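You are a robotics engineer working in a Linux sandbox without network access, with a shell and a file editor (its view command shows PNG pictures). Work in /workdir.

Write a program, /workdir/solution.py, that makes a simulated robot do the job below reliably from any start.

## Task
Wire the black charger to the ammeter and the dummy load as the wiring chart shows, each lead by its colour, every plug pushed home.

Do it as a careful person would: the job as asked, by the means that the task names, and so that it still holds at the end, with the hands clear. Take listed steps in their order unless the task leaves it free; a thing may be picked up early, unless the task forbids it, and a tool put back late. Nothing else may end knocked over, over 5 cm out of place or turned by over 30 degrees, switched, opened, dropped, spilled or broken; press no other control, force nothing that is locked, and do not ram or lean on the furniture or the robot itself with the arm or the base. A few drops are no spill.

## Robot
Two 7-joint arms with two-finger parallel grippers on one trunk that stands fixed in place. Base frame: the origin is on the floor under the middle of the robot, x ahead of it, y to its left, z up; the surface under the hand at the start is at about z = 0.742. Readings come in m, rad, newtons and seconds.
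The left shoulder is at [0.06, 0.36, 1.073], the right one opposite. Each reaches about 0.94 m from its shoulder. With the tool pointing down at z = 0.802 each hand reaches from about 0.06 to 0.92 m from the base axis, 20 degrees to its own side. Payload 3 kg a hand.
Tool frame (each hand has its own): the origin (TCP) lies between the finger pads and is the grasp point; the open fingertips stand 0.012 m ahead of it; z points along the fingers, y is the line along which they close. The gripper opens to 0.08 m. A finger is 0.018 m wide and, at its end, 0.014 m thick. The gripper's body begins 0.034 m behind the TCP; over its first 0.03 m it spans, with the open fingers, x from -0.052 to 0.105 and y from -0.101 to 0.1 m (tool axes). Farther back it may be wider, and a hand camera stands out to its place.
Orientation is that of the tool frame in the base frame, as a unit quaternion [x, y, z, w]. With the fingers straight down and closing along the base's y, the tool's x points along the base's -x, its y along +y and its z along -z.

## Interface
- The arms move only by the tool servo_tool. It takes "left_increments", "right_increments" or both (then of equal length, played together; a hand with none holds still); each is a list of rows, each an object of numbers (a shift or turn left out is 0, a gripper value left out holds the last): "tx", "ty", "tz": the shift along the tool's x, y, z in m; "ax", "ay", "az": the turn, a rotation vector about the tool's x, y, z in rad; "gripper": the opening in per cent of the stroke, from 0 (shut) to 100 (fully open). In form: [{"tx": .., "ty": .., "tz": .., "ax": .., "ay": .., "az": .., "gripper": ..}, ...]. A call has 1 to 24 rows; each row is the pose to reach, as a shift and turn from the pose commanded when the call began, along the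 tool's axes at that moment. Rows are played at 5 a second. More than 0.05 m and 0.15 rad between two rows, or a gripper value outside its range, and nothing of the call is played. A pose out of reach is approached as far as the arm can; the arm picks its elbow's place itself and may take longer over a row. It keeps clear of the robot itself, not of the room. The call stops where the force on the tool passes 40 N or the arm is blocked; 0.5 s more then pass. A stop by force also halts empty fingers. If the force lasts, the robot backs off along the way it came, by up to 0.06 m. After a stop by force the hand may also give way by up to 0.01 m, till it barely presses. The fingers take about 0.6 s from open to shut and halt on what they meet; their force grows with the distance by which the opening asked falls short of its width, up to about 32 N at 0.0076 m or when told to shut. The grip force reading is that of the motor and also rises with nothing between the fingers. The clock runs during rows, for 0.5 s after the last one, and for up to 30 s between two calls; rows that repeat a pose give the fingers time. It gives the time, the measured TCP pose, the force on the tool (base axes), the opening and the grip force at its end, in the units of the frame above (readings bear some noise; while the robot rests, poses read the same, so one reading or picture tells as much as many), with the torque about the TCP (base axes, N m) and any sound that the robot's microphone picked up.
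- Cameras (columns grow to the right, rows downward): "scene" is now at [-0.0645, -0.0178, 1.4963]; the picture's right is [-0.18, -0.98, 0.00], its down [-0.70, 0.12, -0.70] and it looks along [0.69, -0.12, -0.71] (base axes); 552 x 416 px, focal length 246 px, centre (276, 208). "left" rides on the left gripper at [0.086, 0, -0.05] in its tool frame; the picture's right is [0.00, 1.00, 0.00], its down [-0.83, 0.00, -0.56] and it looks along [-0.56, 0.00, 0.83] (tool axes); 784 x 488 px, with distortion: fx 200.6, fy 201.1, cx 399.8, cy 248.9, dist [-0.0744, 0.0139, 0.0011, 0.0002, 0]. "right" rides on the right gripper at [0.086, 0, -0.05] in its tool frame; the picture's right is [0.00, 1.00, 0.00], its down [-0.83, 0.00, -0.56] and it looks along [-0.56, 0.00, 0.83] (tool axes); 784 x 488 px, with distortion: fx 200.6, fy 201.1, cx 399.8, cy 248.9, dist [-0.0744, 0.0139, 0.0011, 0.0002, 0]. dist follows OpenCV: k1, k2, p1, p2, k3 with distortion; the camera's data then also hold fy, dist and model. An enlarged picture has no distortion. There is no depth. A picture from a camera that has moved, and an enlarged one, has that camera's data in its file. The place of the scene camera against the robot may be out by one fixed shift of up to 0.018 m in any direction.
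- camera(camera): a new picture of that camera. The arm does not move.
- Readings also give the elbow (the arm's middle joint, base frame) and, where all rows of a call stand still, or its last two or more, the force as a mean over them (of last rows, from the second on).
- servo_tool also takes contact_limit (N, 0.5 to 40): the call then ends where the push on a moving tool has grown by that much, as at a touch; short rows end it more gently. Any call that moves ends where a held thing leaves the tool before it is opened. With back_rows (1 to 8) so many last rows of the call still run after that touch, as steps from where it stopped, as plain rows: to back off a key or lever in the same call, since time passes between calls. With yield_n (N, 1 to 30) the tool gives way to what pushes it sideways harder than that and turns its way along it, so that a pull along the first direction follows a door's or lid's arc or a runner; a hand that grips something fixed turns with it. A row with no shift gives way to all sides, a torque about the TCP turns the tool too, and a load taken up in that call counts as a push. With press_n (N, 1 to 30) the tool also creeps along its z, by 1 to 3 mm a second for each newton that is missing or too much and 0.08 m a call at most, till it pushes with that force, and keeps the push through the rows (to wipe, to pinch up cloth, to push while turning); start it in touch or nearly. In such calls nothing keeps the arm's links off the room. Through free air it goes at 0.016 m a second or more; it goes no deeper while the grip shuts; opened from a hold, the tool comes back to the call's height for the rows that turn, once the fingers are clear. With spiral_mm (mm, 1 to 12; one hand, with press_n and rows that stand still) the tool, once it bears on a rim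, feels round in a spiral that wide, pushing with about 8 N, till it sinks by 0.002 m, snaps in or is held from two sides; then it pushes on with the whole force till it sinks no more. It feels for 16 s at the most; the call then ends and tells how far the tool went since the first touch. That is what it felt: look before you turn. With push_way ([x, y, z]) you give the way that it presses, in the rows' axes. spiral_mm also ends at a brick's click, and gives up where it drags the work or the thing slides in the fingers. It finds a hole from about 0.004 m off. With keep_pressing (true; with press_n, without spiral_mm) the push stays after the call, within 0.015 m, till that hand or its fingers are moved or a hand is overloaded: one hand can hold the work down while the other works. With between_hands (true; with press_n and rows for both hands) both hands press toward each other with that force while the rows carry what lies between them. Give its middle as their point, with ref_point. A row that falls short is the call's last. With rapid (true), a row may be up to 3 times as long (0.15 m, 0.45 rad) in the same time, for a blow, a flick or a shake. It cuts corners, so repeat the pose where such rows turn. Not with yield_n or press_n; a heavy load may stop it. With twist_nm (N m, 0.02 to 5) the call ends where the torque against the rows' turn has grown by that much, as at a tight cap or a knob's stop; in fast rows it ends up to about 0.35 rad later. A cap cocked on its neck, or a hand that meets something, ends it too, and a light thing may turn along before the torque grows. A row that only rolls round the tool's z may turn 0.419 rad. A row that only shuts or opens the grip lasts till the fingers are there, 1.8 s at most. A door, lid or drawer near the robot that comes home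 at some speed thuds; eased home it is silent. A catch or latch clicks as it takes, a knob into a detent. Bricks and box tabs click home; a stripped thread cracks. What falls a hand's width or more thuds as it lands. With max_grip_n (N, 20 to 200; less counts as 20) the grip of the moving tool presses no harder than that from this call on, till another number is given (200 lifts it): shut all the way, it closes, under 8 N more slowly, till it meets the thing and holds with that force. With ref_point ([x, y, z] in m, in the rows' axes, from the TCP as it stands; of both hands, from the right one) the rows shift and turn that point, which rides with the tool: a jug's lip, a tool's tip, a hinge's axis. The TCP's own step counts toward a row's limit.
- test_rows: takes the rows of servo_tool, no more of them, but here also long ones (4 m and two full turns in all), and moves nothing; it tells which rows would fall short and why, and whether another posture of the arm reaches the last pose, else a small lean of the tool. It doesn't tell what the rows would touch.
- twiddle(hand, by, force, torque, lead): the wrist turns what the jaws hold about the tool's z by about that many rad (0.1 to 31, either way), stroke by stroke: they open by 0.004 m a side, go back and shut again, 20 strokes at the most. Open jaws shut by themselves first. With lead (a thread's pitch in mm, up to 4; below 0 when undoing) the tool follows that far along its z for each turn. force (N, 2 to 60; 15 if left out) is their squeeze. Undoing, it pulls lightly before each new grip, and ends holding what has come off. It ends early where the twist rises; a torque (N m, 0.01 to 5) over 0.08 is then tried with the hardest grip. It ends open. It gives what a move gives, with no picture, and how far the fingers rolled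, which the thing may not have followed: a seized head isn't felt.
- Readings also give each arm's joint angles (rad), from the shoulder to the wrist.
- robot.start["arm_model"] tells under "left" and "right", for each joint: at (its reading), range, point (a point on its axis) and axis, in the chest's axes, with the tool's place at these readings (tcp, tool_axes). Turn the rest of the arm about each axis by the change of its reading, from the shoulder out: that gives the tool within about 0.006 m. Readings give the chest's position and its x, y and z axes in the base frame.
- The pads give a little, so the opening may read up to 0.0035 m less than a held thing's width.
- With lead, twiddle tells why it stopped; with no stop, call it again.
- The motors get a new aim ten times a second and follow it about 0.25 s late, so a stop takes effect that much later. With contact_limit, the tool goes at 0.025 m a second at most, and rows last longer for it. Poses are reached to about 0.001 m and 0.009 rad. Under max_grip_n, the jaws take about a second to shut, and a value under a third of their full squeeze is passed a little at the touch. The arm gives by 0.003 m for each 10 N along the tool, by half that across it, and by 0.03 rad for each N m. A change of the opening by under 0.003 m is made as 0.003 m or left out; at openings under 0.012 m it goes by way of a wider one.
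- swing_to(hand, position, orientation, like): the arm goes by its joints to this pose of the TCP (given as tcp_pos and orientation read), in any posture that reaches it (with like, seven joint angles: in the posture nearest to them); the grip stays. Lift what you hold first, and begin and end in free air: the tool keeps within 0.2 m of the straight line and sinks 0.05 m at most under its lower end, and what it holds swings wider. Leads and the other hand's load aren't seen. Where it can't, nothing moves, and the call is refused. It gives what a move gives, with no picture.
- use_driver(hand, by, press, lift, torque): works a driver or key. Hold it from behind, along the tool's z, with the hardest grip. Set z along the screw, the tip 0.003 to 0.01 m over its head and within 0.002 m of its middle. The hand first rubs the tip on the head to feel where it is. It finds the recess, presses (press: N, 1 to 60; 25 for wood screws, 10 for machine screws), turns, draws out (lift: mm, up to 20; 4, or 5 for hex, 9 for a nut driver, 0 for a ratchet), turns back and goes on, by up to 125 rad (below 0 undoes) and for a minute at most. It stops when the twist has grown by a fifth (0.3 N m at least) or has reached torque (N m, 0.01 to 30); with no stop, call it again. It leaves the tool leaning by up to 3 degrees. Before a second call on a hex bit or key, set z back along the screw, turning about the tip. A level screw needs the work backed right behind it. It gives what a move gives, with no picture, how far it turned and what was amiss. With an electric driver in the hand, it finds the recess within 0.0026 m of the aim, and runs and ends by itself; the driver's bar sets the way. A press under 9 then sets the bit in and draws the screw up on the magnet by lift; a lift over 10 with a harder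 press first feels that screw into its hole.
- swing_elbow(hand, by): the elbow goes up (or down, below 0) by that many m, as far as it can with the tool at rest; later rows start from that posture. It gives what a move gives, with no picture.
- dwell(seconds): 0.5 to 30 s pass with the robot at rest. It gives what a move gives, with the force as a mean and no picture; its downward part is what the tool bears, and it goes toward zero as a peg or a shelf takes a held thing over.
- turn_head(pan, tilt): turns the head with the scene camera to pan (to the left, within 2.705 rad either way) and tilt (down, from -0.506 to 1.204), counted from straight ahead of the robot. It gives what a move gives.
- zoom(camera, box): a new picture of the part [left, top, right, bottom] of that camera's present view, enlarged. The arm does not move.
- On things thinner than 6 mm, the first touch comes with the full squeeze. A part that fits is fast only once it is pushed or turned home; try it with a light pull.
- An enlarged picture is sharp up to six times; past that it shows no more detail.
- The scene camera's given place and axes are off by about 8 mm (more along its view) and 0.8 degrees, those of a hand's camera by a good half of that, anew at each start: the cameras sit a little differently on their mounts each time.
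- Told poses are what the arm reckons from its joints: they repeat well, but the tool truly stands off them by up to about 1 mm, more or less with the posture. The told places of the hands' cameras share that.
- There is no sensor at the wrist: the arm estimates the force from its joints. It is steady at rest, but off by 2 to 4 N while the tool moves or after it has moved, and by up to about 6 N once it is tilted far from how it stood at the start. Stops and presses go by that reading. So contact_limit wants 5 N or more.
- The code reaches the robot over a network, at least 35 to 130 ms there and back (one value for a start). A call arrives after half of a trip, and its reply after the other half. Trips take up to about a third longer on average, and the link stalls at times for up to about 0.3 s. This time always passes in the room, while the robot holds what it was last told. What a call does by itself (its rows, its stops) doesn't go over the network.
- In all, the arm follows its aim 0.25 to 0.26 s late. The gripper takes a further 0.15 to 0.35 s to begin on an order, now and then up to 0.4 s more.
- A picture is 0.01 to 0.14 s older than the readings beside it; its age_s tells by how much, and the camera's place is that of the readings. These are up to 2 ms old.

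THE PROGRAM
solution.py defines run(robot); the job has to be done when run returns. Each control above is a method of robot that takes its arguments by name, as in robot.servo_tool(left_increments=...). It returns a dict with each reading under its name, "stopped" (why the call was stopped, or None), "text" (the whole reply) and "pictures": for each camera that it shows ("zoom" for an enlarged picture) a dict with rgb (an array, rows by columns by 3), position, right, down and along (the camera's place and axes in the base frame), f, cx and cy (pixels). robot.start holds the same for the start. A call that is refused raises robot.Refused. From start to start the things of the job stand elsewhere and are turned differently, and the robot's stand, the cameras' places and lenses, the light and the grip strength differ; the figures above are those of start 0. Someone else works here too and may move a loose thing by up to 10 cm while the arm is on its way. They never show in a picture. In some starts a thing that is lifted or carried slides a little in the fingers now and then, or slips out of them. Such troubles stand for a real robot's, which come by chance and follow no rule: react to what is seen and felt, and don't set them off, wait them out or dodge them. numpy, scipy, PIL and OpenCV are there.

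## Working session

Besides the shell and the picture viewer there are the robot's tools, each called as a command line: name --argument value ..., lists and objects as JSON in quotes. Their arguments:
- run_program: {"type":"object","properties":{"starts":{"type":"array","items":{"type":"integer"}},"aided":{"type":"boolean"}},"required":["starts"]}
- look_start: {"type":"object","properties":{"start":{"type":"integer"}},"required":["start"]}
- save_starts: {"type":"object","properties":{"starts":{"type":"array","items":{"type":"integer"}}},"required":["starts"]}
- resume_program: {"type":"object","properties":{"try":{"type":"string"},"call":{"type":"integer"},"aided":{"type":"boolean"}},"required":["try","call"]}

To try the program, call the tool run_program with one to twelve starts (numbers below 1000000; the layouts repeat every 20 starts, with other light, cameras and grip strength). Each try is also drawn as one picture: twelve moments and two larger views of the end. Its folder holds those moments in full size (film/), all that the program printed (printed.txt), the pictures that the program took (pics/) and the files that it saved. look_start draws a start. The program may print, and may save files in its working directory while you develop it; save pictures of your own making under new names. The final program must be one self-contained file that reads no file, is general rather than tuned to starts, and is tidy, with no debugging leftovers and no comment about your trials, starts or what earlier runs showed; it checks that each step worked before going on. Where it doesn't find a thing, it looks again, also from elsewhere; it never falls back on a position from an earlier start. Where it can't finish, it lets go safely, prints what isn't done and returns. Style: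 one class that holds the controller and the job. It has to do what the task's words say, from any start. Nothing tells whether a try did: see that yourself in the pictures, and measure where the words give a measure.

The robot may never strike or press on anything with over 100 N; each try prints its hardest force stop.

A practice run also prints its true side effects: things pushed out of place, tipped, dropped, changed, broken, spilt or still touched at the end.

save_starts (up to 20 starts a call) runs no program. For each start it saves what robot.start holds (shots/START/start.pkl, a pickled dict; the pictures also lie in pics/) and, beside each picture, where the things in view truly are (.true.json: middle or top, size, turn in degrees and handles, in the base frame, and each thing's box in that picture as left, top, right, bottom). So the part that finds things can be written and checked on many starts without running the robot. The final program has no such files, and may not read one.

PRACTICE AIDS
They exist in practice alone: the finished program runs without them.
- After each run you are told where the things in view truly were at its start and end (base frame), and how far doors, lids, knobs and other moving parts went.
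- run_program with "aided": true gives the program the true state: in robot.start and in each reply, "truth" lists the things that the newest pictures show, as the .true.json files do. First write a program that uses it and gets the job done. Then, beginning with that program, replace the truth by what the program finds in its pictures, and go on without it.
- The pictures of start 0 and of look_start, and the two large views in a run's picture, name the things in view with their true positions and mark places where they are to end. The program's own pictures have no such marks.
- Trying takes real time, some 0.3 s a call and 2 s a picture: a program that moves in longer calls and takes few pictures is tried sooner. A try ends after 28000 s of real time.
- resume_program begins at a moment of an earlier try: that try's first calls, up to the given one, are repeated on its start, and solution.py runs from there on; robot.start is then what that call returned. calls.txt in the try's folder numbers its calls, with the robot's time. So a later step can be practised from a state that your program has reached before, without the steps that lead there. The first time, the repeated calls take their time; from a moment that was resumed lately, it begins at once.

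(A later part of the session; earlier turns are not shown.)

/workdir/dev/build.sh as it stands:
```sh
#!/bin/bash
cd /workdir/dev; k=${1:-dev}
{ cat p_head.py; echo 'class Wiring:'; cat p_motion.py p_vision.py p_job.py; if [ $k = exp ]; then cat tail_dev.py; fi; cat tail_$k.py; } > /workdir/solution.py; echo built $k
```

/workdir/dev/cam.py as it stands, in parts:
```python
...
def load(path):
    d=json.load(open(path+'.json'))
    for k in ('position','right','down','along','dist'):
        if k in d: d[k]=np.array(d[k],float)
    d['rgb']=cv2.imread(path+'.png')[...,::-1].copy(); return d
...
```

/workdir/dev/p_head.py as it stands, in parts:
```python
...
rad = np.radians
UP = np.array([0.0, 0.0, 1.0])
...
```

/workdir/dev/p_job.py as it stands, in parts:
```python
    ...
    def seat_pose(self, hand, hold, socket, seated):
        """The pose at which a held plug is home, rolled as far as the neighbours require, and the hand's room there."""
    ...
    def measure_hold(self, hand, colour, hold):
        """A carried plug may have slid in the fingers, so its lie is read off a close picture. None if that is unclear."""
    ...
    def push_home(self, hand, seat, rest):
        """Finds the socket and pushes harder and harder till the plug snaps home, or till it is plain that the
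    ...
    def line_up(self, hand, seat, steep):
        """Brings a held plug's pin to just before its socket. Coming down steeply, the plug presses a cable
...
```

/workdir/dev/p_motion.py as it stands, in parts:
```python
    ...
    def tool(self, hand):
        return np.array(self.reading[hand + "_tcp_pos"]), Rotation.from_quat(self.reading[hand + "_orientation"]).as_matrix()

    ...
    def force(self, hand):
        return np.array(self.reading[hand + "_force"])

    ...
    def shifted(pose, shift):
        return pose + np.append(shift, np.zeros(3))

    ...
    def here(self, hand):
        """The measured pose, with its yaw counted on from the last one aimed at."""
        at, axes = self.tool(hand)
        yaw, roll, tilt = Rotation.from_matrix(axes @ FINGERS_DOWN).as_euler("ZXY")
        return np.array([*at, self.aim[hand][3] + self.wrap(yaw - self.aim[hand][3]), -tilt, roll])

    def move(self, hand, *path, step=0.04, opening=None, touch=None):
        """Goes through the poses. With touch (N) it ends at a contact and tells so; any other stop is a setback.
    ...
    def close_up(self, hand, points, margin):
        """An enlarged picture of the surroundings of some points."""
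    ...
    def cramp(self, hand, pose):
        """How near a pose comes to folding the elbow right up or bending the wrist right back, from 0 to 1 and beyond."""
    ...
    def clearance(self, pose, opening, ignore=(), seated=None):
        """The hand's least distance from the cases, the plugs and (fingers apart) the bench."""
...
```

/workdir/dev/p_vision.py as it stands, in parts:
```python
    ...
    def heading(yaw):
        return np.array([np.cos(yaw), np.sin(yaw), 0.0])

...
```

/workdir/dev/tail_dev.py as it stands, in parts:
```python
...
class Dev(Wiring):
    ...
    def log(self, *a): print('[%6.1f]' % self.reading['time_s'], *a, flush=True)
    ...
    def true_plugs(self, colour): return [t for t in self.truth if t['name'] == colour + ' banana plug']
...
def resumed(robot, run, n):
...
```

```bash
cd /workdir/runs/048_start101; ls; ls pics | wc -l; ls pics | tail -12; head -5 calls.txt | cut -c1-200; grep -n -i "snap\|pop\|click\|thud" calls.txt | cut -c1-200 | head -30; cat printed.txt
```

```text
calls.txt
film
film.png
pics
printed.txt
solution.py
210
411_zoom.json
411_zoom.png
420_zoom.json
420_zoom.png
434_zoom.json
434_zoom.png
435_zoom.json
435_zoom.png
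436_zoom.json
436_zoom.png
437_right.json
437_right.png
1 3.0 s servo_tool
2 6.2 s servo_tool
3 6.2 s camera
4 6.3 s zoom
5 8.7 s servo_tool
Trying again: other leads lie over the yellow plug
Trying again: the red plug didn't go into the charger
```

View /workdir/runs/048_start101/film.png

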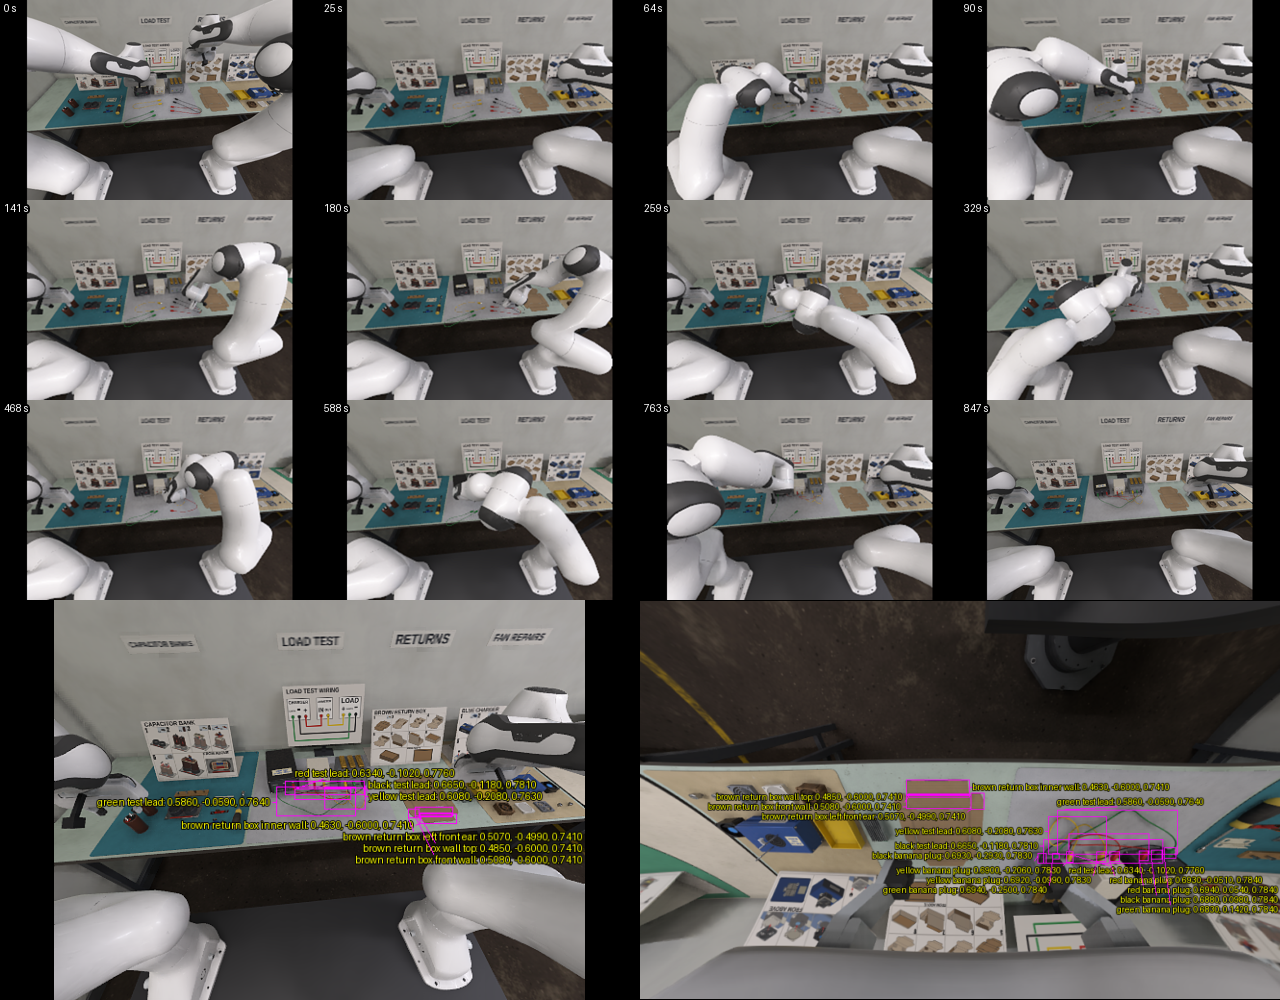

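```bash
cd /workdir/runs/048_start101; python3 - <<'E'
import cv2,json,glob,numpy as np,os
fs=sorted(glob.glob('pics/*.json'))
out=[]
for f in fs:
    d=json.load(open(f))
    print(os.path.basename(f)[:-5], np.round(d['position'],3), round(d['f']), end=' | ') if 'position' in d else None
E
cp pics/435_zoom.png /workdir/pics/s.png; cat pics/435_zoom.json
```

```text
000_left [0.394 0.069 1.082] 201 | 000_right [ 0.519 -0.338  1.167] 201 | 000_scene [-0.066 -0.01   1.492] 214 | 004_right [0.36  0.    1.042] 201 | 005_zoom [0.36  0.    1.042] 424 | 007_right [ 0.46  -0.156  1.022] 201 | 010_right [ 0.569 -0.255  0.942] 201 | 012_right [ 0.5   -0.155  0.832] 201 | 015_right [ 0.519 -0.056  0.872] 201 | 017_right [ 0.579 -0.155  0.942] 201 | 021_left [0.448 0.011 1.022] 201 | 024_left [0.558 0.112 0.942] 201 | 026_left [0.488 0.011 0.832] 201 | 029_left [ 0.507 -0.086  0.872] 201 | 031_left [0.569 0.013 0.942] 201 | 034_zoom [ 0.463 -0.047  1.071] 695 | 035_zoom [ 0.463 -0.047  1.071] 396 | 036_zoom [ 0.463 -0.047  1.071] 395 | 037_left [ 0.463 -0.047  1.071] 201 | 044_zoom [ 0.57  -0.068  0.917] 474 | 062_zoom [ 0.464 -0.045  1.072] 693 | 063_zoom [ 0.464 -0.045  1.072] 396 | 064_zoom [ 0.464 -0.045  1.072] 395 | 065_left [ 0.464 -0.045  1.072] 201 | 082_zoom [ 0.464 -0.105  1.072] 705 | 083_zoom [ 0.464 -0.105  1.072] 407 | 084_zoom [ 0.464 -0.105  1.072] 411 | 085_right [ 0.464 -0.105  1.072] 201 | 101_zoom [ 0.464 -0.105  1.072] 705 | 102_zoom [ 0.464 -0.105  1.072] 404 | 103_zoom [ 0.464 -0.105  1.072] 411 | 104_right [ 0.464 -0.105  1.072] 201 | 108_zoom [ 0.601 -0.257  0.918] 633 | 116_zoom [ 0.522 -0.294  0.863] 1167 | 129_zoom [ 0.463 -0.106  1.072] 705 | 130_zoom [ 0.463 -0.106  1.072] 405 | 131_zoom [ 0.463 -0.106  1.072] 410 | 132_right [ 0.463 -0.106  1.072] 201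 | 136_zoom [ 0.578 -0.207  0.918] 598 | 146_zoom [0.517 0.078 0.862] 311 | 147_zoom [0.517 0.078 0.862] 1176 | 161_zoom [ 0.464 -0.105  1.072] 709 | 162_zoom [ 0.464 -0.105  1.072] 407 | 163_zoom [ 0.464 -0.105  1.072] 409 | 164_right [ 0.464 -0.105  1.072] 201 | 171_zoom [ 0.518 -0.092  0.918] 500 | 180_zoom [ 0.522 -0.098  0.861] 1184 | 195_zoom [ 0.463 -0.044  1.071] 693 | 196_zoom [ 0.463 -0.044  1.071] 400 | 197_zoom [ 0.463 -0.044  1.071] 392 | 198_left [ 0.463 -0.044  1.071] 201 | 202_zoom [ 0.583 -0.063  0.919] 484 | 204_zoom [ 0.462 -0.045  1.072] 700 | 205_zoom [ 0.462 -0.045  1.072] 398 | 206_zoom [ 0.462 -0.045  1.072] 395 | 207_left [ 0.462 -0.045  1.072] 201 | 220_zoom [ 0.464 -0.046  1.07 ] 697 | 221_zoom [ 0.464 -0.046  1.07 ] 396 | 222_zoom [ 0.464 -0.046  1.07 ] 394 | 223_left [ 0.464 -0.046  1.07 ] 201 | 227_zoom [0.581 0.008 0.919] 518 | 236_zoom [ 0.522 -0.205  0.861] 1178 | 256_zoom [ 0.464 -0.045  1.072] 697 | 257_zoom [ 0.464 -0.045  1.072] 400 | 258_zoom [ 0.464 -0.045  1.072] 395 | 259_left [ 0.464 -0.045  1.072] 201 | 273_zoom [ 0.463 -0.106  1.073] 714 | 274_zoom [ 0.463 -0.106  1.073] 405 | 275_zoom [ 0.463 -0.106  1.073] 413 | 276_right [ 0.463 -0.106  1.073] 201 | 279_zoom [ 0.48  -0.167  0.919] 527 | 288_zoom [ 0.522 -0.05   0.864] 1181 | 299_zoom [ 0.464 -0.106  1.071] 705 | 300_zoom [ 0.464 -0.106  1.071] 405 | 301_zoom [ 0.464 -0.106  1.071] 409 | 302_right [ 0.464 -0.106  1.071] 201 | 307_zoom [ 0.55  -0.183  0.919] 586 | 318_zoom [0.523 0.033 0.864] 316 | 319_zoom [0.523 0.033 0.864] 1176 | 330_zoom [0.523 0.033 0.863] 316 | 331_zoom [0.523 0.033 0.863] 1176 | 341_zoom [ 0.463 -0.106  1.073] 706 | 342_zoom [ 0.463 -0.106  1.073] 411 | 343_zoom [ 0.463 -0.106  1.073] 410 | 344_right [ 0.463 -0.106  1.073] 201 | 349_zoom [0.586 0.044 0.918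] 627 | 356_zoom [0.522 0.033 0.862] 302 | 357_zoom [0.522 0.033 0.862] 1178 | 370_zoom [ 0.464 -0.046  1.073] 695 | 371_zoom [ 0.464 -0.046  1.073] 402 | 372_zoom [ 0.464 -0.046  1.073] 394 | 373_left [ 0.464 -0.046  1.073] 201 | 376_zoom [0.49  0.014 0.919] 513 | 385_zoom [0.512 0.121 0.855] 303 | 386_zoom [0.512 0.121 0.855] 1177 | 404_zoom [ 0.463 -0.045  1.072] 696 | 405_zoom [ 0.463 -0.045  1.072] 398 | 406_zoom [ 0.463 -0.045  1.072] 396 | 407_left [ 0.463 -0.045  1.072] 201 | 411_zoom [ 0.483 -0.024  0.918] 694 | 420_zoom [ 0.522 -0.248  0.864] 1180 | 434_zoom [ 0.463 -0.106  1.072] 709 | 435_zoom [ 0.463 -0.106  1.072] 409 | 436_zoom [ 0.463 -0.106  1.072] 411 | 437_right [ 0.463 -0.106  1.072] 201 | {"position": [0.463, -0.1059, 1.0724], "right": [-0.0018, 1.0, 0.0013], "down": [0.8737, 0.0009, 0.4865], "along": [0.4865, 0.002, -0.8737], "f": 409.0, "cx": 582.1, "cy": 374.6, "age_s": 0.029}
```

View /workdir/pics/s.png

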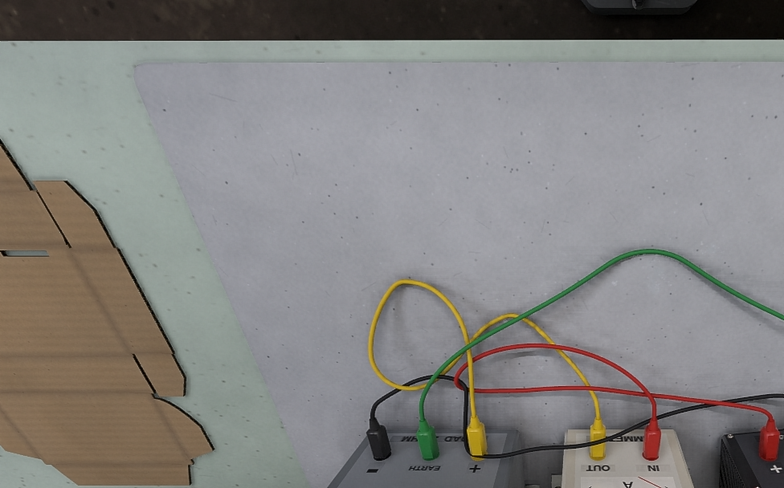

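```bash
cd /workdir/runs/048_start101; python3 - <<'E'
import cv2,json,glob,numpy as np,os
def crop(n,p,m=0.07):
    f=glob.glob(f'pics/{n:03d}_*.json')[0]; d=json.load(open(f)); im=cv2.imread(f[:-4]+'png')
    def pr(p):
        q=np.array(p)-d['position']; return np.array([q@d['right'],q@d['down']])/(q@d['along'])*d['f']+[d['cx'],d['cy']]
    c=pr(p); r=abs(pr(np.array(p)+[0,m,0])-c).max()
    o=cv2.getRectSubPix(im,(int(2*r),int(1.3*r)),(float(c[0]),float(c[1])))
    o=cv2.resize(o,(520,338),interpolation=cv2.INTER_CUBIC); cv2.putText(o,str(n),(3,14),0,0.5,(255,0,255),1); return o
def whole(n):
    f=glob.glob(f'pics/{n:03d}_*.png')[0]; o=cv2.resize(cv2.imread(f),(520,338)); cv2.putText(o,str(n),(3,14),0,0.5,(255,0,255),1); return o
P=[0.66,-0.19,0.78]
ims=[crop(221,P,.14),whole(236),crop(257,P,.14),crop(274,P,.14),crop(300,P,.14),crop(342,P,.14),crop(371,P,.14),crop(405,P,.14),whole(420)]
cv2.imwrite('/workdir/pics/s.png',np.vstack([np.hstack(ims[i:i+3]) for i in (0,3,6)]))
E
sed -n 200,230p calls.txt
```

```text
200 420.5 s servo_tool
201 424.1 s servo_tool
202 425.0 s servo_tool
203 426.0 s servo_tool
204 426.9 s servo_tool
205 427.9 s servo_tool
206 428.9 s servo_tool
207 429.9 s servo_tool
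208 430.8 s servo_tool
209 431.8 s servo_tool
210 432.7 s servo_tool
211 433.7 s servo_tool
212 434.9 s servo_tool
213 438.4 s servo_tool
214 442.8 s servo_tool
215 452.1 s servo_tool
216 453.1 s servo_tool
217 453.2 s zoom
218 453.7 s zoom
219 453.8 s zoom
220 453.8 s camera
221 460.9 s servo_tool
222 460.9 s test_rows
223 465.5 s servo_tool
224 468.3 s servo_tool
225 470.3 s servo_tool
226 471.5 s servo_tool
227 472.7 s servo_tool
228 476.8 s servo_tool
229 478.5 s servo_tool
230 486.4 s servo_tool
```

View /workdir/pics/s.png

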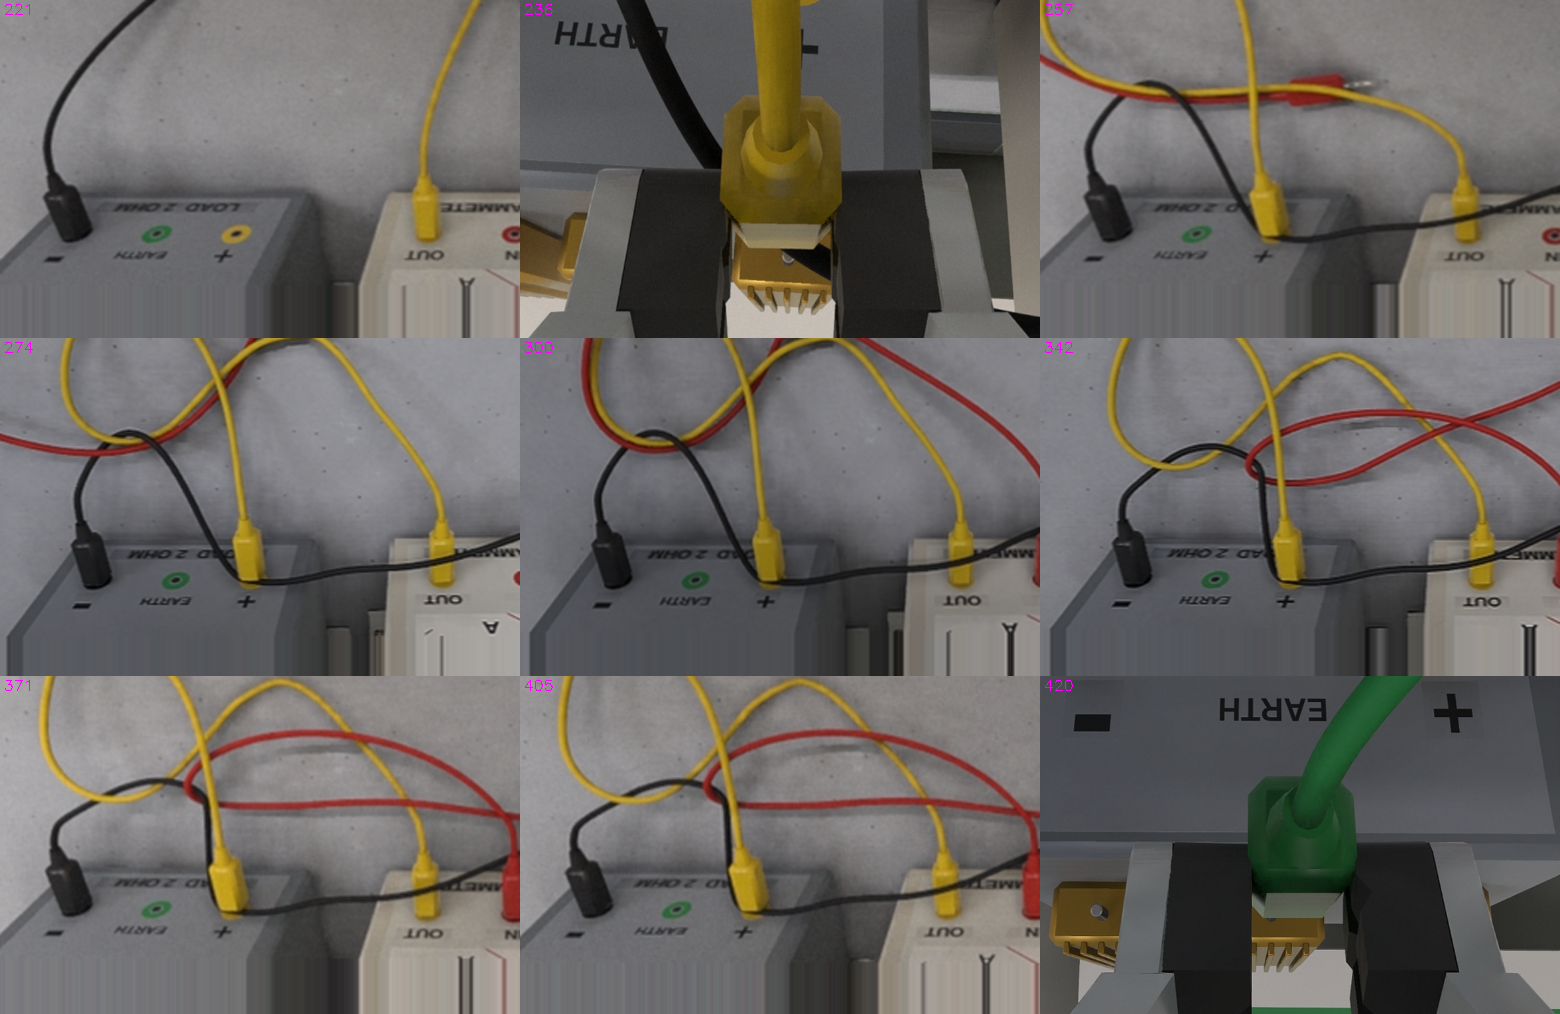

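```bash
cd /workdir/runs; python3 - <<'E'
import glob,re,numpy as np
rows=[]
for f in sorted(glob.glob('04[0-7]_start*/printed.txt')+glob.glob('03[5-9]_start*/printed.txt')):
    L=open(f).read().split('\n'); dev=None; hold=None
    for l in L:
        m=re.search(r'MOVE wire (\w+) (\w+) (\w+)',l)
        if m: dev=m.group(3); col=m.group(1)
        if '  hold [' in l: hold=l
        m=re.search(r'INSERT True \[(.*?)\](.*)',l)
        if m:
            v=list(map(float,m.group(1).split())); rows.append((dev,v,'unclear' in hold,f.split('/')[0],l[:9],col,m.group(2),hold[9:]))
for dev in ('ammeter','load','charger'):
    d=np.array([r[1][0] for r in rows if r[0]==dev and not r[2]]); print(dev,len(d),np.percentile(d,[0,1,5,25,50,75,95,99,100]).round(1))
    d=np.array([r[1][0] for r in rows if r[0]==dev and r[2]]); print('  unclear',np.sort(d))
for r in sorted(rows,key=lambda r:r[1][0])[:14]: print(*r)
print()
for r in rows[-8:]: print(*r[:7])
import collections
print(collections.Counter(len(r[6].split()) for r in rows))
E
```

```text
ammeter 88 [-1.8 -1.1 -0.5  0.1  0.7  1.3  2.   2.4  3.4]
  unclear []
load 132 [-2.7 -1.1 -0.5  0.3  0.8  1.3  2.1  3.3  3.5]
  unclear [0.8 1.1]
charger 111 [-3.3 -1.6 -0.8  0.   0.8  1.3  3.4  5.6  6.1]
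  unclear [-3.  -1.  -0.7 -0.3 -0.1 -0.1  0.   0.2  0.4  0.4  0.6  0.6  0.7  1.
  1.   1.2  1.2  1.3  2.3  3.3  4.1]
charger [-3.3, -0.2, 0.1] False 035_start2 [ 618.3]  green  10/4@-8.5 17/5@-7.6 16/1@-3.2 1/-7@-3.3 3/-3@-3.3 1/-2@-3.3   hold [ 21.5 -13.3  27.1] > [ 21.2 -12.7  27.3] err [-2.3  0.7  0.1] w 0.0121
charger [-3.0, 0.4, 1.1] True 036_start34 [ 363.9]  black  9/0@-7.6 6/-0@-3.1 1/-3@-3.0   hold [ 20.6 -13.2  21.7] > unclear err [-3.4  0.6  0.5] w 0.0119
load [-2.7, -0.1, 0.2] False 047_start46 [ 385.5]  yellow  11/-3@-6.5 8/-1@-2.7 2/2@-2.7   hold [ 20.3 -11.9  22. ] > [ 20.2 -10.9  25.7] err [-0.6  0.3  0.4] w 0.0122
ammeter [-1.8, 0.2, -0.2] False 035_start2 [ 726.9]  red  10/3@-6.3 8/-0@-1.8 2/-3@-1.8   hold [ 21.8 -12.1  26.9] > [ 21.9 -11.9  27.2] err [-2.   1.3  0.5] w 0.0121
charger [-1.6, -0.6, 0.4] False 047_start44 [ 735.6]  red  8/-2@-6.7 14/-3@-5.5 16/-1@-1.5 5/4@-1.6 2/2@-1.6   hold [ 21.7 -13.2  27.1] > [ 20.6 -11.5  27.1] err [0.1 1.6 0.1] w 0.012
charger [-1.5, 1.1, 0.2] False 047_start44 [ 844.9]  black  8/-2@-6.4 7/-0@-1.5 2/1@-1.5   hold [ 21.4 -12.3  27.2] > [ 20.1 -10.8  27.5] err [-0.6  2.1 -0.1] w 0.012
charger [-1.3, 0.2, 0.3] False 035_start2 [ 791.4]  red  11/5@-5.8 9/1@-1.3 2/-3@-1.3   hold [ 22.  -12.2  26.8] > [ 21.7 -11.9  27.1] err [-2.5  0.4  0.2] w 0.0121
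charger [-1.3, 0.0, 0.9] False 038_start32 [ 587.1]  green  10/-3@-5.1 8/-1@-1.3 2/2@-1.3   hold [ 21.9 -12.5  27.4] > [ 21.7 -11.8  27.2] err [-1.3  1.   0.3] w 0.0122
load [-1.1, 0.1, -0.1] False 047_start54 [ 296.4]  black  13/-0@-4.5 9/-1@-1.1 2/-0@-1.1   hold [ 21.9 -13.3  27. ] > [ 22.1 -13.5  27.3] err [-0.4  0.7  0.3] w 0.012
ammeter [-1.0, 0.7, 0.7] False 038_start32 [ 271.0]  yellow  11/-2@-4.7 9/-0@-1.0 1/3@-1.0   hold [ 21.5 -13.4  27.1] > [ 21.7 -12.8  26.3] err [-0.8  0.8  0.4] w 0.0122
load [-1.0, 0.4, 0.0] False 041_start56 [ 633.7]  green  12/1@-4.3 8/0@-1.0 0/-3@-1.0   hold [ 20.9 -12.4  22. ] > [ 21.3 -12.7  22.2] err [-0.  -0.4 -0.1] w 0.0122
charger [-1.0, 0.5, -0.5] True 047_start43 [ 512.4]  black  12/3@-4.4 9/0@-0.9 0/-2@-1.0   hold [ 21.1 -12.6  26.9] > unclear err [-1.6 -1.4  0.7] w 0.0122
ammeter [-0.9, 0.1, -0.2] False 038_start21 [ 323.8]  yellow  9/-2@-5.1 9/-0@-0.9 0/4@-0.9   hold [ 22.  -12.3  26.8] > [ 23.1 -11.2  30.8] err [-0.4  0.1 -0.1] w 0.0124
ammeter [-0.9, 0.1, 0.1] False 041_start48 [ 932.5]  red  9/2@-5.4 8/2@-0.9 0/-2@-0.9   hold [ 22.3 -13.   30.8] > [ 22.4 -13.4  30.8] err [-0.5  0.2  0.4] w 0.0123

ammeter [1.2, 0.8, -0.5] False 047_start77 [ 313.8]  yellow  10/3@-3.5 8/0@1.2 3/-2@1.2
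load [1.4, -0.5, 0.1] False 047_start77 [ 496.3]  yellow  11/-3@-3.5 17/-2@-2.7 16/-0@1.5 -0/6@1.4 1/2@1.4
load [0.8, 0.0, -0.3] False 047_start77 [ 563.2]  black  12/1@-3.1 7/-0@0.8 3/0@0.8
charger [6.1, -0.2, -1.6] False 047_start77 [ 718.0]  black  11/-1@-5.8 16/-2@-4.6 26/-2@-4.1 29/-2@-3.7 19/-1@0.7 18/1@6.2 2/3@6.1 -1/2@6.1
ammeter [0.1, 0.4, 0.2] False 047_start77 [ 777.9]  red  9/2@-4.1 9/0@0.1 3/-2@0.1
charger [0.7, 0.8, -0.1] False 047_start77 [ 845.1]  red  11/2@-3.3 8/2@0.8 2/-2@0.7
charger [1.8, 0.1, -0.4] False 047_start77 [ 912.7]  green  12/-0@-3.1 17/-1@-2.4 15/-1@1.8 3/2@1.8
load [1.6, -0.7, -0.3] False 047_start77 [ 980.8]  green  12/-4@-3.2 17/-3@-3.0 25/-5@-2.3 18/1@1.7 1/6@1.6 3/2@1.6
Counter({3: 227, 5: 63, 4: 45, 6: 13, 7: 4, 13: 1, 8: 1})
```

```bash
cd /workdir/runs; python3 - <<'E'
import glob,re,numpy as np,collections
rows=[]
for f in sorted(glob.glob('04[0-7]_start*/printed.txt')+glob.glob('03[5-9]_start*/printed.txt')):
    L=open(f).read().split('\n'); dev=None; hold=None
    for l in L:
        m=re.search(r'MOVE wire (\w+) (\w+) (\w+)',l)
        if m: dev=m.group(3); col=m.group(1)
        if '  hold [' in l: hold=l
        m=re.search(r'INSERT (\w+) \[(.*?)\](.*)',l)
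        if m:
            v=list(map(float,m.group(2).split())); le=m.group(3).split()
            d=[float(x.split('@')[1]) for x in le]; F=[float(x.split('/')[0]) for x in le]
            k=int(np.argmax(np.diff(d)))+2 if len(d)>1 else 0
            rows.append((dev,m.group(1),k,v,f.split('/')[0],l[:9],col,' '.join(le),hold[hold.index('>'):]))
for dev in ('ammeter','load','charger'):
    print(dev,sorted(collections.Counter(r[2] for r in rows if r[0]==dev and r[1]=='True').items()), 'false',sum(r[0]==dev and r[1]=='False' for r in rows))
for r in rows:
    if r[1]=='True' and (r[2]>3 or len(r[7].split())>6): print(*r)
print()
for r in rows:
    if r[1]=='False' and r[7]: print(*r)
E
```

```text
ammeter [(2, 65), (3, 22), (5, 1)] false 0
load [(2, 99), (3, 33), (4, 2)] false 3
charger [(2, 79), (3, 47), (4, 3), (5, 2), (6, 1)] false 14
load True 4 [0.3, 0.1, -0.8] 035_start9 [ 627.3]  black 13/3@-6.2 16/3@-5.2 23/2@-3.8 16/1@0.5 3/-2@0.3 0/-3@0.3 > [ 21.8 -13.5  27.2] err [-0.6 -0.6  0.2] w 0.0121
charger True 5 [5.2, -0.5, -1.2] 035_start9 [ 787.8]  black 10/-1@-0.9 20/0@-0.1 26/-1@0.4 30/-2@0.7 18/-1@5.2 3/2@5.2 > [ 25.8 -14.8  26.8] err [ 3.7 -1.2 -1.1] w 0.0121
charger True 5 [5.1, -0.5, -0.7] 037_start23 [ 558.5]  black 9/2@-0.2 21/4@0.1 25/3@0.3 30/5@1.2 18/-1@5.2 4/-5@5.1 1/-3@5.1 > [ 25.6 -13.6  25.4] err [ 3.5 -0.8 -0.6] w 0.012
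charger True 4 [0.4, 1.9, -1.4] 037_start25 [ 370.5]  black 11/4@-7.1 16/4@-6.1 22/3@-4.7 16/0@0.6 3/-5@0.4 1/-4@0.4 0/-2@0.4 > unclear err [-0.  -0.1  4.3] w 0.0122
charger True 4 [4.4, 0.3, -1.1] 037_start26 [ 303.5]  black 9/4@-1.7 16/5@-0.8 24/5@0.2 17/-1@4.5 4/-6@4.4 3/-2@4.4 1/-2@4.4 > [ 24.8 -13.2  26.1] err [ 2.3 -0.6 -0.8] w 0.012
charger True 4 [3.3, -1.0, -0.4] 037_start27 [ 407.3]  black 10/-1@-2.4 19/-1@-1.6 24/-2@-1.1 20/-1@3.4 2/1@3.3 > unclear err [ 0.3  0.4 -0.7] w 0.0121
ammeter True 5 [1.5, -0.0, -0.8] 038_start28 [ 923.4]  red 8/3@-3.6 15/-0@-2.6 15/-0@-2.6 11/-1@-1.2 13/0@1.6 2/-5@1.5 1/-2@1.5 > [ 23.9 -13.4  31.2] err [-0.3 -0.6 -0.2] w 0.0121
load True 3 [0.9, -0.1, -1.2] 038_start31 [ 747.1]  green 10/-3@-3.3 15/-4@-2.3 20/-4@-0.1 27/-5@-0.0 30/-5@1.3 30/-2@1.7 29/-1@2.2 7/10@2.0 4/8@2.0 2/4@1.9 4/-1@1.8 -5/4@0.9 1/-1@0.9 > [ 22.3 -13.2  27.2] err [ 1.2 -0.   0.3] w 0.0122
charger True 6 [6.1, -0.2, -1.6] 047_start77 [ 718.0]  black 11/-1@-5.8 16/-2@-4.6 26/-2@-4.1 29/-2@-3.7 19/-1@0.7 18/1@6.2 2/3@6.1 -1/2@6.1 > [ 24.9 -14.   20.3] err [ 2.6 -0.9 -4.8] w 0.012
load True 4 [1.6, -0.7, -0.3] 047_start77 [ 980.8]  green 12/-4@-3.2 17/-3@-3.0 25/-5@-2.3 18/1@1.7 1/6@1.6 3/2@1.6 > [ 22.  -13.7  27. ] err [ 0.9 -0.4  0. ] w 0.012

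charger False 0 [-19.0, 0.2, 0.5] 035_start14 [ 668.4]  red 2/0@-19.0 > [ 21.1 -12.2  27.7] err [-0.   0.1  0.3] w 0.0121
charger False 0 [-18.8, -1.6, 0.2] 035_start14 [ 695.0]  red 1/0@-18.8 > [ 21.3 -12.3  28. ] err [ 0.5  0.3 -0.1] w 0.0121
charger False 0 [-18.4, -0.8, -0.7] 035_start14 [ 782.2]  red 0/-1@-18.4 > unclear err [-0.  -2.6 -0. ] w 0.0164
charger False 0 [-18.6, 0.0, 1.0] 035_start14 [ 807.5]  red 2/1@-18.6 > [ 20.8 -12.1  24.2] err [0.5 0.4 0.2] w 0.0121
charger False 2 [-12.8, -3.3, 6.4] 035_start14 [ 883.1]  red 4/-2@-12.8 2/-2@-12.8 > [ 23.2 -10.9  40. ] err [ 1.2 -0.2 13.3] w 0.0168
charger False 5 [8.2, -4.7, -5.2] 035_start14 [ 915.5]  red 11/1@-9.1 16/3@-7.7 18/2@-3.5 20/2@-0.4 19/3@4.2 19/3@8.4 4/0@8.2 > [ 25.6 -13.5  49.5] err [ 6.2 -2.8 33.2] w 0.0121
charger False 2 [-9.7, 2.3, 4.5] 035_start14 [1002.4]  red 9/-1@-10.5 16/-2@-9.5 4/2@-9.5 4/1@-9.6 1/1@-9.7 > [ 22.5 -12.8  27.7] err [0.6 0.6 0.6] w 0.0121
charger False 6 [7.3, -3.3, -1.8] 035_start14 [1116.3]  red 13/3@-8.9 18/3@-8.8 18/2@-5.5 20/2@-2.1 21/2@1.3 20/3@5.2 25/-1@8.9 -1/-4@8.7 7/-2@8.0 2/-1@7.3 > [ 21.7 -10.8  26.3] err [-0.4  0.1 -0.6] w 0.0121
charger False 5 [7.7, -5.6, 1.3] 035_start14 [1151.8]  red 13/4@-5.9 17/3@-3.6 20/2@-0.5 17/2@3.2 19/2@7.5 27/3@10.1 5/-4@8.1 3/-1@7.7 > [ 20.9 -10.6  24.6] err [ 0.   0.  -0.2] w 0.0121
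load False 3 [4.7, 1.1, -0.4] 036_start33 [ 414.2]  yellow 9/-3@-3.2 17/-4@-2.5 22/-2@-0.5 25/-1@1.1 26/-2@2.7 30/-1@3.9 32/-1@4.7 3/9@4.7 2/6@4.7 3/1@4.7 > [29.3 -7.3 28.3] err [ 9.1 10.6 10.4] w 0.0118
load False 2 [-9.8, 0.2, -2.6] 036_start33 [ 876.2]  green 10/-4@-10.5 15/-4@-9.6 3/4@-9.8 1/3@-9.8 > unclear err [1.8 1.6 7.6] w 0.0121
charger False 7 [-0.2, 0.3, -6.4] 047_start45 [ 611.9]  red 10/2@-0.5 18/3@-0.5 29/6@-0.5 29/1@-0.4 32/2@-0.4 5/1@-0.3 28/5@-0.1 5/-1@-0.1 1/-1@-0.2 > unclear err [-17.8   0.    0.4] w 0.012
charger False 2 [-9.6, 0.4, -3.6] 047_start45 [ 694.2]  red 10/2@-9.5 18/3@-9.3 5/-1@-9.5 1/-0@-9.6 > unclear err [ 0.9 -4.  16.7] w 0.0169
charger False 5 [5.4, -1.5, -5.3] 047_start45 [ 727.4]  red 11/0@-9.1 18/2@-8.0 19/1@-5.2 15/-1@-0.3 13/-1@5.6 4/-1@5.4 3/1@5.4 > [ 22.  -10.3  30. ] err [ 3.9 -2.9 30.8] w 0.0123
```

save_starts --starts '[101]'

```text
shots/101: start.pkl, pics/000_scene.true.json, pics/000_right.true.json, pics/000_left.true.json
```

```bash
cd /workdir/dev; cat > tail_exp.py <<'E'
@guarded
def run(robot):
    j = resumed(robot, '048_start101', 0); h = 'left'
    j.seated = {('load','black'),('charger','black'),('ammeter','yellow')}; j.colour='yellow'; socket=('load','yellow')
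    ready = j.here(h); j.log('at', ready)
    hold = np.array([0.022, -0.0125, ready[4]])
    hold = j.measure_hold(h, 'yellow', hold)
    def peek(tag):
        j.tag='peek'; j.close_up(h, j.tool(h)[0], 0.06); j.log(tag, j.force(h), [t['centre'] for t in j.true_plugs('yellow')])
    peek('ready')
    seat, room = j.seat_pose(h, hold, socket, j.seated); ahead = j.heading(seat[3])
    j.line_up(h, seat, True); peek('lined up')
    rest = j.force(h); j.push_home(h, seat, rest); peek('pushed')
    j.move(h, j.shifted(j.here(h), -0.025 * ahead), step=0.005); peek('pulled')
    j.move(h, ready, step=0.018); peek('ready')
    dip = j.shifted(ready, -0.02*ahead); dip[4] -= rad(50); j.log('cramp', j.cramp(h, dip), j.clearance(dip, 0.013))
    j.move(h, dip, step=0.018); peek('dip')
    j.move(h, j.shifted(dip, 0.03*(UP-ahead)), step=0.018); peek('dip2')
    j.move(h, ready, step=0.018); peek('ready')
    hold = j.measure_hold(h, 'yellow', hold)
    seat, room = j.seat_pose(h, hold, socket, j.seated)
    j.line_up(h, seat, True); peek('lined up')
    rest = j.force(h); j.push_home(h, seat, rest); peek('pushed')
E
./build.sh exp
```

```text
built exp
```

resume_program --try "048_start101" --call 198 --aided true

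```text
start 101: the program ran to its end; ended at 437 s after 21 calls; force stops 1, the hardest at 40 N; side effects: wr yellow lead b is still touched; picture: runs/050_start101/film.png
truly, at the start (base frame, m): red test lead middle [0.476, -0.313, 0.744]; red banana plug middle [0.482, -0.163, 0.748], turned -92.0 degrees; red banana plug middle [0.527, -0.171, 0.748], turned -70.0 degrees; black test lead middle [0.52, -0.341, 0.745]; black banana plug middle [0.582, -0.205, 0.748], turned -39.0 degrees; black banana plug middle [0.621, -0.229, 0.748], turned -105.0 degrees; yellow test lead middle [0.579, 0.078, 0.744]; yellow banana plug middle [0.572, -0.073, 0.748], turned -83.0 degrees; yellow banana plug middle [0.618, -0.068, 0.748], turned -84.0 degrees; green test lead middle [0.42, 0.141, 0.742]; green banana plug middle [0.447, -0.007, 0.748], turned -65.0 degrees; green banana plug middle [0.491, 0.008, 0.748], turned -2.0 degrees; nut spinner middle [0.599, 0.312, 0.757], turned 0.0 degrees; brown return box left side middle [0.576, -0.499, 0.741], turned to 0.0 degrees (shut 90.0, open 0.0); brown return box left back ear middle [0.643, -0.499, 0.741], turned to 0.0 degrees (shut 90.0, open 0.0); brown return box left front ear middle [0.507, -0.499, 0.741], turned to -0.0 degrees (shut 90.0, open 0.0)
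truly, at the end (base frame, m): red test lead middle [0.535, -0.314, 0.752]; red banana plug middle [0.482, -0.162, 0.748], turned -173.0 degrees; red banana plug middle [0.631, -0.18, 0.75], turned 88.0 degrees; black test lead middle [0.622, -0.117, 0.803]; black banana plug middle [0.688, 0.098, 0.784], turned -84.0 degrees; black banana plug middle [0.693, -0.294, 0.783], turned -99.0 degrees; yellow test lead middle [0.578, -0.224, 0.791]; yellow banana plug middle [0.693, -0.099, 0.784], turned -91.0 degrees; yellow banana plug middle [0.608, -0.206, 0.839], turned -177.0 degrees; green test lead middle [0.431, 0.126, 0.743]; green banana plug middle [0.486, -0.027, 0.748], turned -21.0 degrees; green banana plug middle [0.492, 0.009, 0.748], turned 17.0 degrees; brown return box left side middle [0.576, -0.499, 0.741], turned to 0.0 degrees (shut 90.0, open 0.0); brown return box left back ear middle [0.643, -0.499, 0.741], turned to 0.0 degrees (shut 90.0, open 0.0); brown return box left front ear middle [0.507, -0.499, 0.741], turned to -0.0 degrees (shut 90.0, open 0.0); brown return box inner wall middle [0.463, -0.6, 0.741], turned to 0.0 degrees (shut 90.0, open 0.0)
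truly, parts that move: brown return box left side turns from 90 (shut) to 0 (open) degrees: 0 at the start, 0 to 0 on the way, 0 at the end; brown return box left back ear turns from 90 (shut) to 0 (open) degrees: 0 at the start, 0 to 0 on the way, 0 at the end; brown return box left front ear turns from 90 (shut) to 0 (open) degrees: -0 at the start, -0 to -0 on the way, -0 at the end; brown return box left lid wing turns from 90 (shut) to 0 (open) degrees: 0 at the start, 0 to 0 on the way, 0 at the end; brown return box inner wall turns from 90 (shut) to 0 (open) degrees: 0 at the start, 0 to 0 on the way, 0 at the end; brown return box wall top turns from 90 (shut) to 0 (open) degrees: -0 at the start, -0 to -0 on the way, -0 at the end; brown return box front wall turns from 90 (shut) to 0 (open) degrees: -0 at the start, -0 to -0 on the way, -0 at the end





















































































































































































































































































































































































































































































































































































































































































































































































































































































































































































































































































































































































































































































































































































































































































































































































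










































































































































































































































































































































































































































































































































































































































































































































































































































































































































































































end
```

View /workdir/pics/s.png

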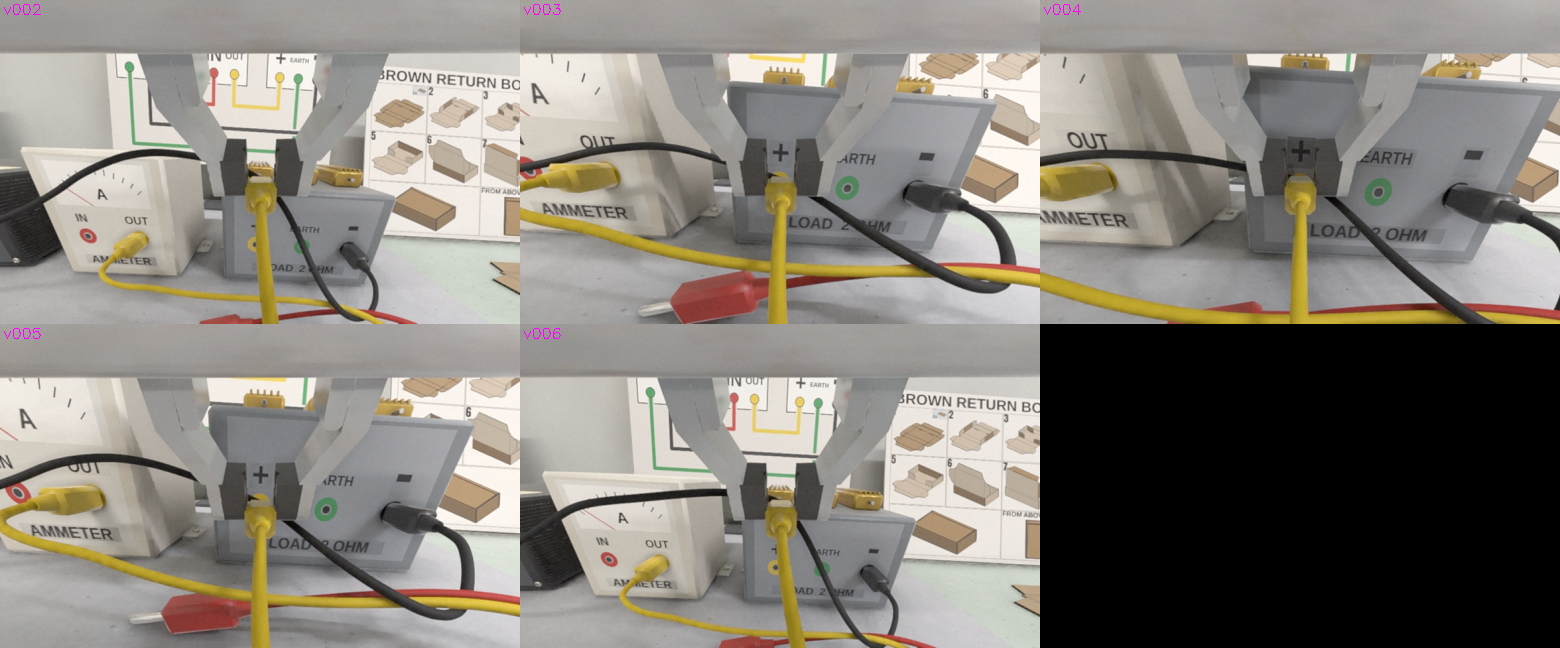

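```bash
cd /workdir/runs; python3 - <<'E'
import cv2,numpy as np
a=[cv2.imread(f'048_start101/pics/{n}_zoom.png')[::-1,::-1] for n in (202,227,222,221)]
cv2.imwrite('/workdir/pics/s.png',np.vstack([np.hstack(a[:2]),np.hstack(a[2:])]))
import glob,re
J=[]
for f in sorted(glob.glob('04[0-7]_start*/printed.txt')+glob.glob('03[0-9]_start*/printed.txt')):
    L=open(f).read().split('\n'); dev=None
    for l in L:
        m=re.search(r'MOVE wire (\w+) (\w+) (\w+)',l)
        if m: dev=m.group(3)
        if 'heard: pop' in l: print(f,l[:150])
        m=re.search(r'INSERT True \[(.*?)\](.*)',l)
        if m and '@' in m.group(2):
            le=m.group(2).split(); d=[float(x.split('@')[1]) for x in le]
            J.append((max(np.diff(d),default=0),dev,f,l))
J.sort(); print(len(J))
for j in J[:14]: print('%.1f'%j[0],j[1],j[2][:12],j[3][:170])
E
```

```text
037_start37/printed.txt [ 903.8]    * heard: pop | stopped in row 4 (left hand): the force on the tool changed by as much as was asked @lift_clear
041_start57/printed.txt [1209.1]    * heard: pop | stopped in row 9 (left hand): the force on the tool changed by as much as was asked @travel
041_start57/printed.txt [1220.8]    * heard: pop @lift_clear
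378
2.2 load 038_start31/ [ 747.1]   INSERT True [ 0.9 -0.1 -1.2] 10/-3@-3.3 15/-4@-2.3 20/-4@-0.1 27/-5@-0.0 30/-5@1.3 30/-2@1.7 29/-1@2.2 7/10@2.0 4/8@2.0 2/4@1.9 4/-1@1.8 -5/4@0.9 1/-1@0.9
2.8 ammeter 038_start28/ [ 923.4]   INSERT True [ 1.5 -0.  -0.8] 8/3@-3.6 15/-0@-2.6 15/-0@-2.6 11/-1@-1.2 13/0@1.6 2/-5@1.5 1/-2@1.5
2.8 charger 047_start40/ [ 474.5]   INSERT True [ 1.7 -0.5  0. ] 11/1@-2.7 9/2@0.1 29/3@2.0 -5/-3@1.7 -0/-3@1.7
2.9 charger 038_start32/ [ 198.2]   INSERT True [0.  0.9 0.7] 9/-1@-5.6 11/-3@-2.7 18/-4@-0.1 5/1@0.0 -0/2@0.0
3.2 ammeter 035_start14/ [ 130.4]   INSERT True [ 1.3 -0.1  0.2] 12/-3@-2.4 8/-1@0.8 -0/4@1.4 0/2@1.3
3.3 charger 047_start47/ [ 437.7]   INSERT True [ 0.3  0.5 -0. ] 13/5@-2.8 11/2@0.5 -4/-5@0.3 2/-1@0.3
3.3 charger 047_start49/ [ 485.6]   INSERT True [ 0.7 -0.1  0.2] 11/-1@-2.6 8/1@0.7 3/1@0.7
3.3 load 041_start56/ [ 633.7]   INSERT True [-1.   0.4  0. ] 12/1@-4.3 8/0@-1.0 0/-3@-1.0
3.3 charger 037_start27/ [ 846.9]   INSERT True [-0.3 -0.6 -0.2] 11/-3@-3.6 9/-1@-0.3 2/2@-0.3
3.4 ammeter 037_start37/ [ 478.6]   INSERT True [-0.1  1.1 -0. ] 11/3@-3.8 9/2@-0.4 1/-2@-0.1
3.4 charger 037_start37/ [ 551.9]   INSERT True [-0.2  0.5  0.6] 13/2@-3.6 10/1@-0.2 1/-2@-0.2
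3.4 load 047_start54/ [ 296.4]   INSERT True [-1.1  0.1 -0.1] 13/-0@-4.5 9/-1@-1.1 2/-0@-1.1
3.5 charger 041_start48/ [ 669.2]   INSERT True [ 1.9 -0.3  0.2] 9/4@-1.6 9/0@1.9 2/-3@1.9
3.5 load 037_start27/ [ 488.4]   INSERT True [ 0.1 -0.8  0.8] 12/1@-3.4 9/0@0.1 2/-0@0.1
```

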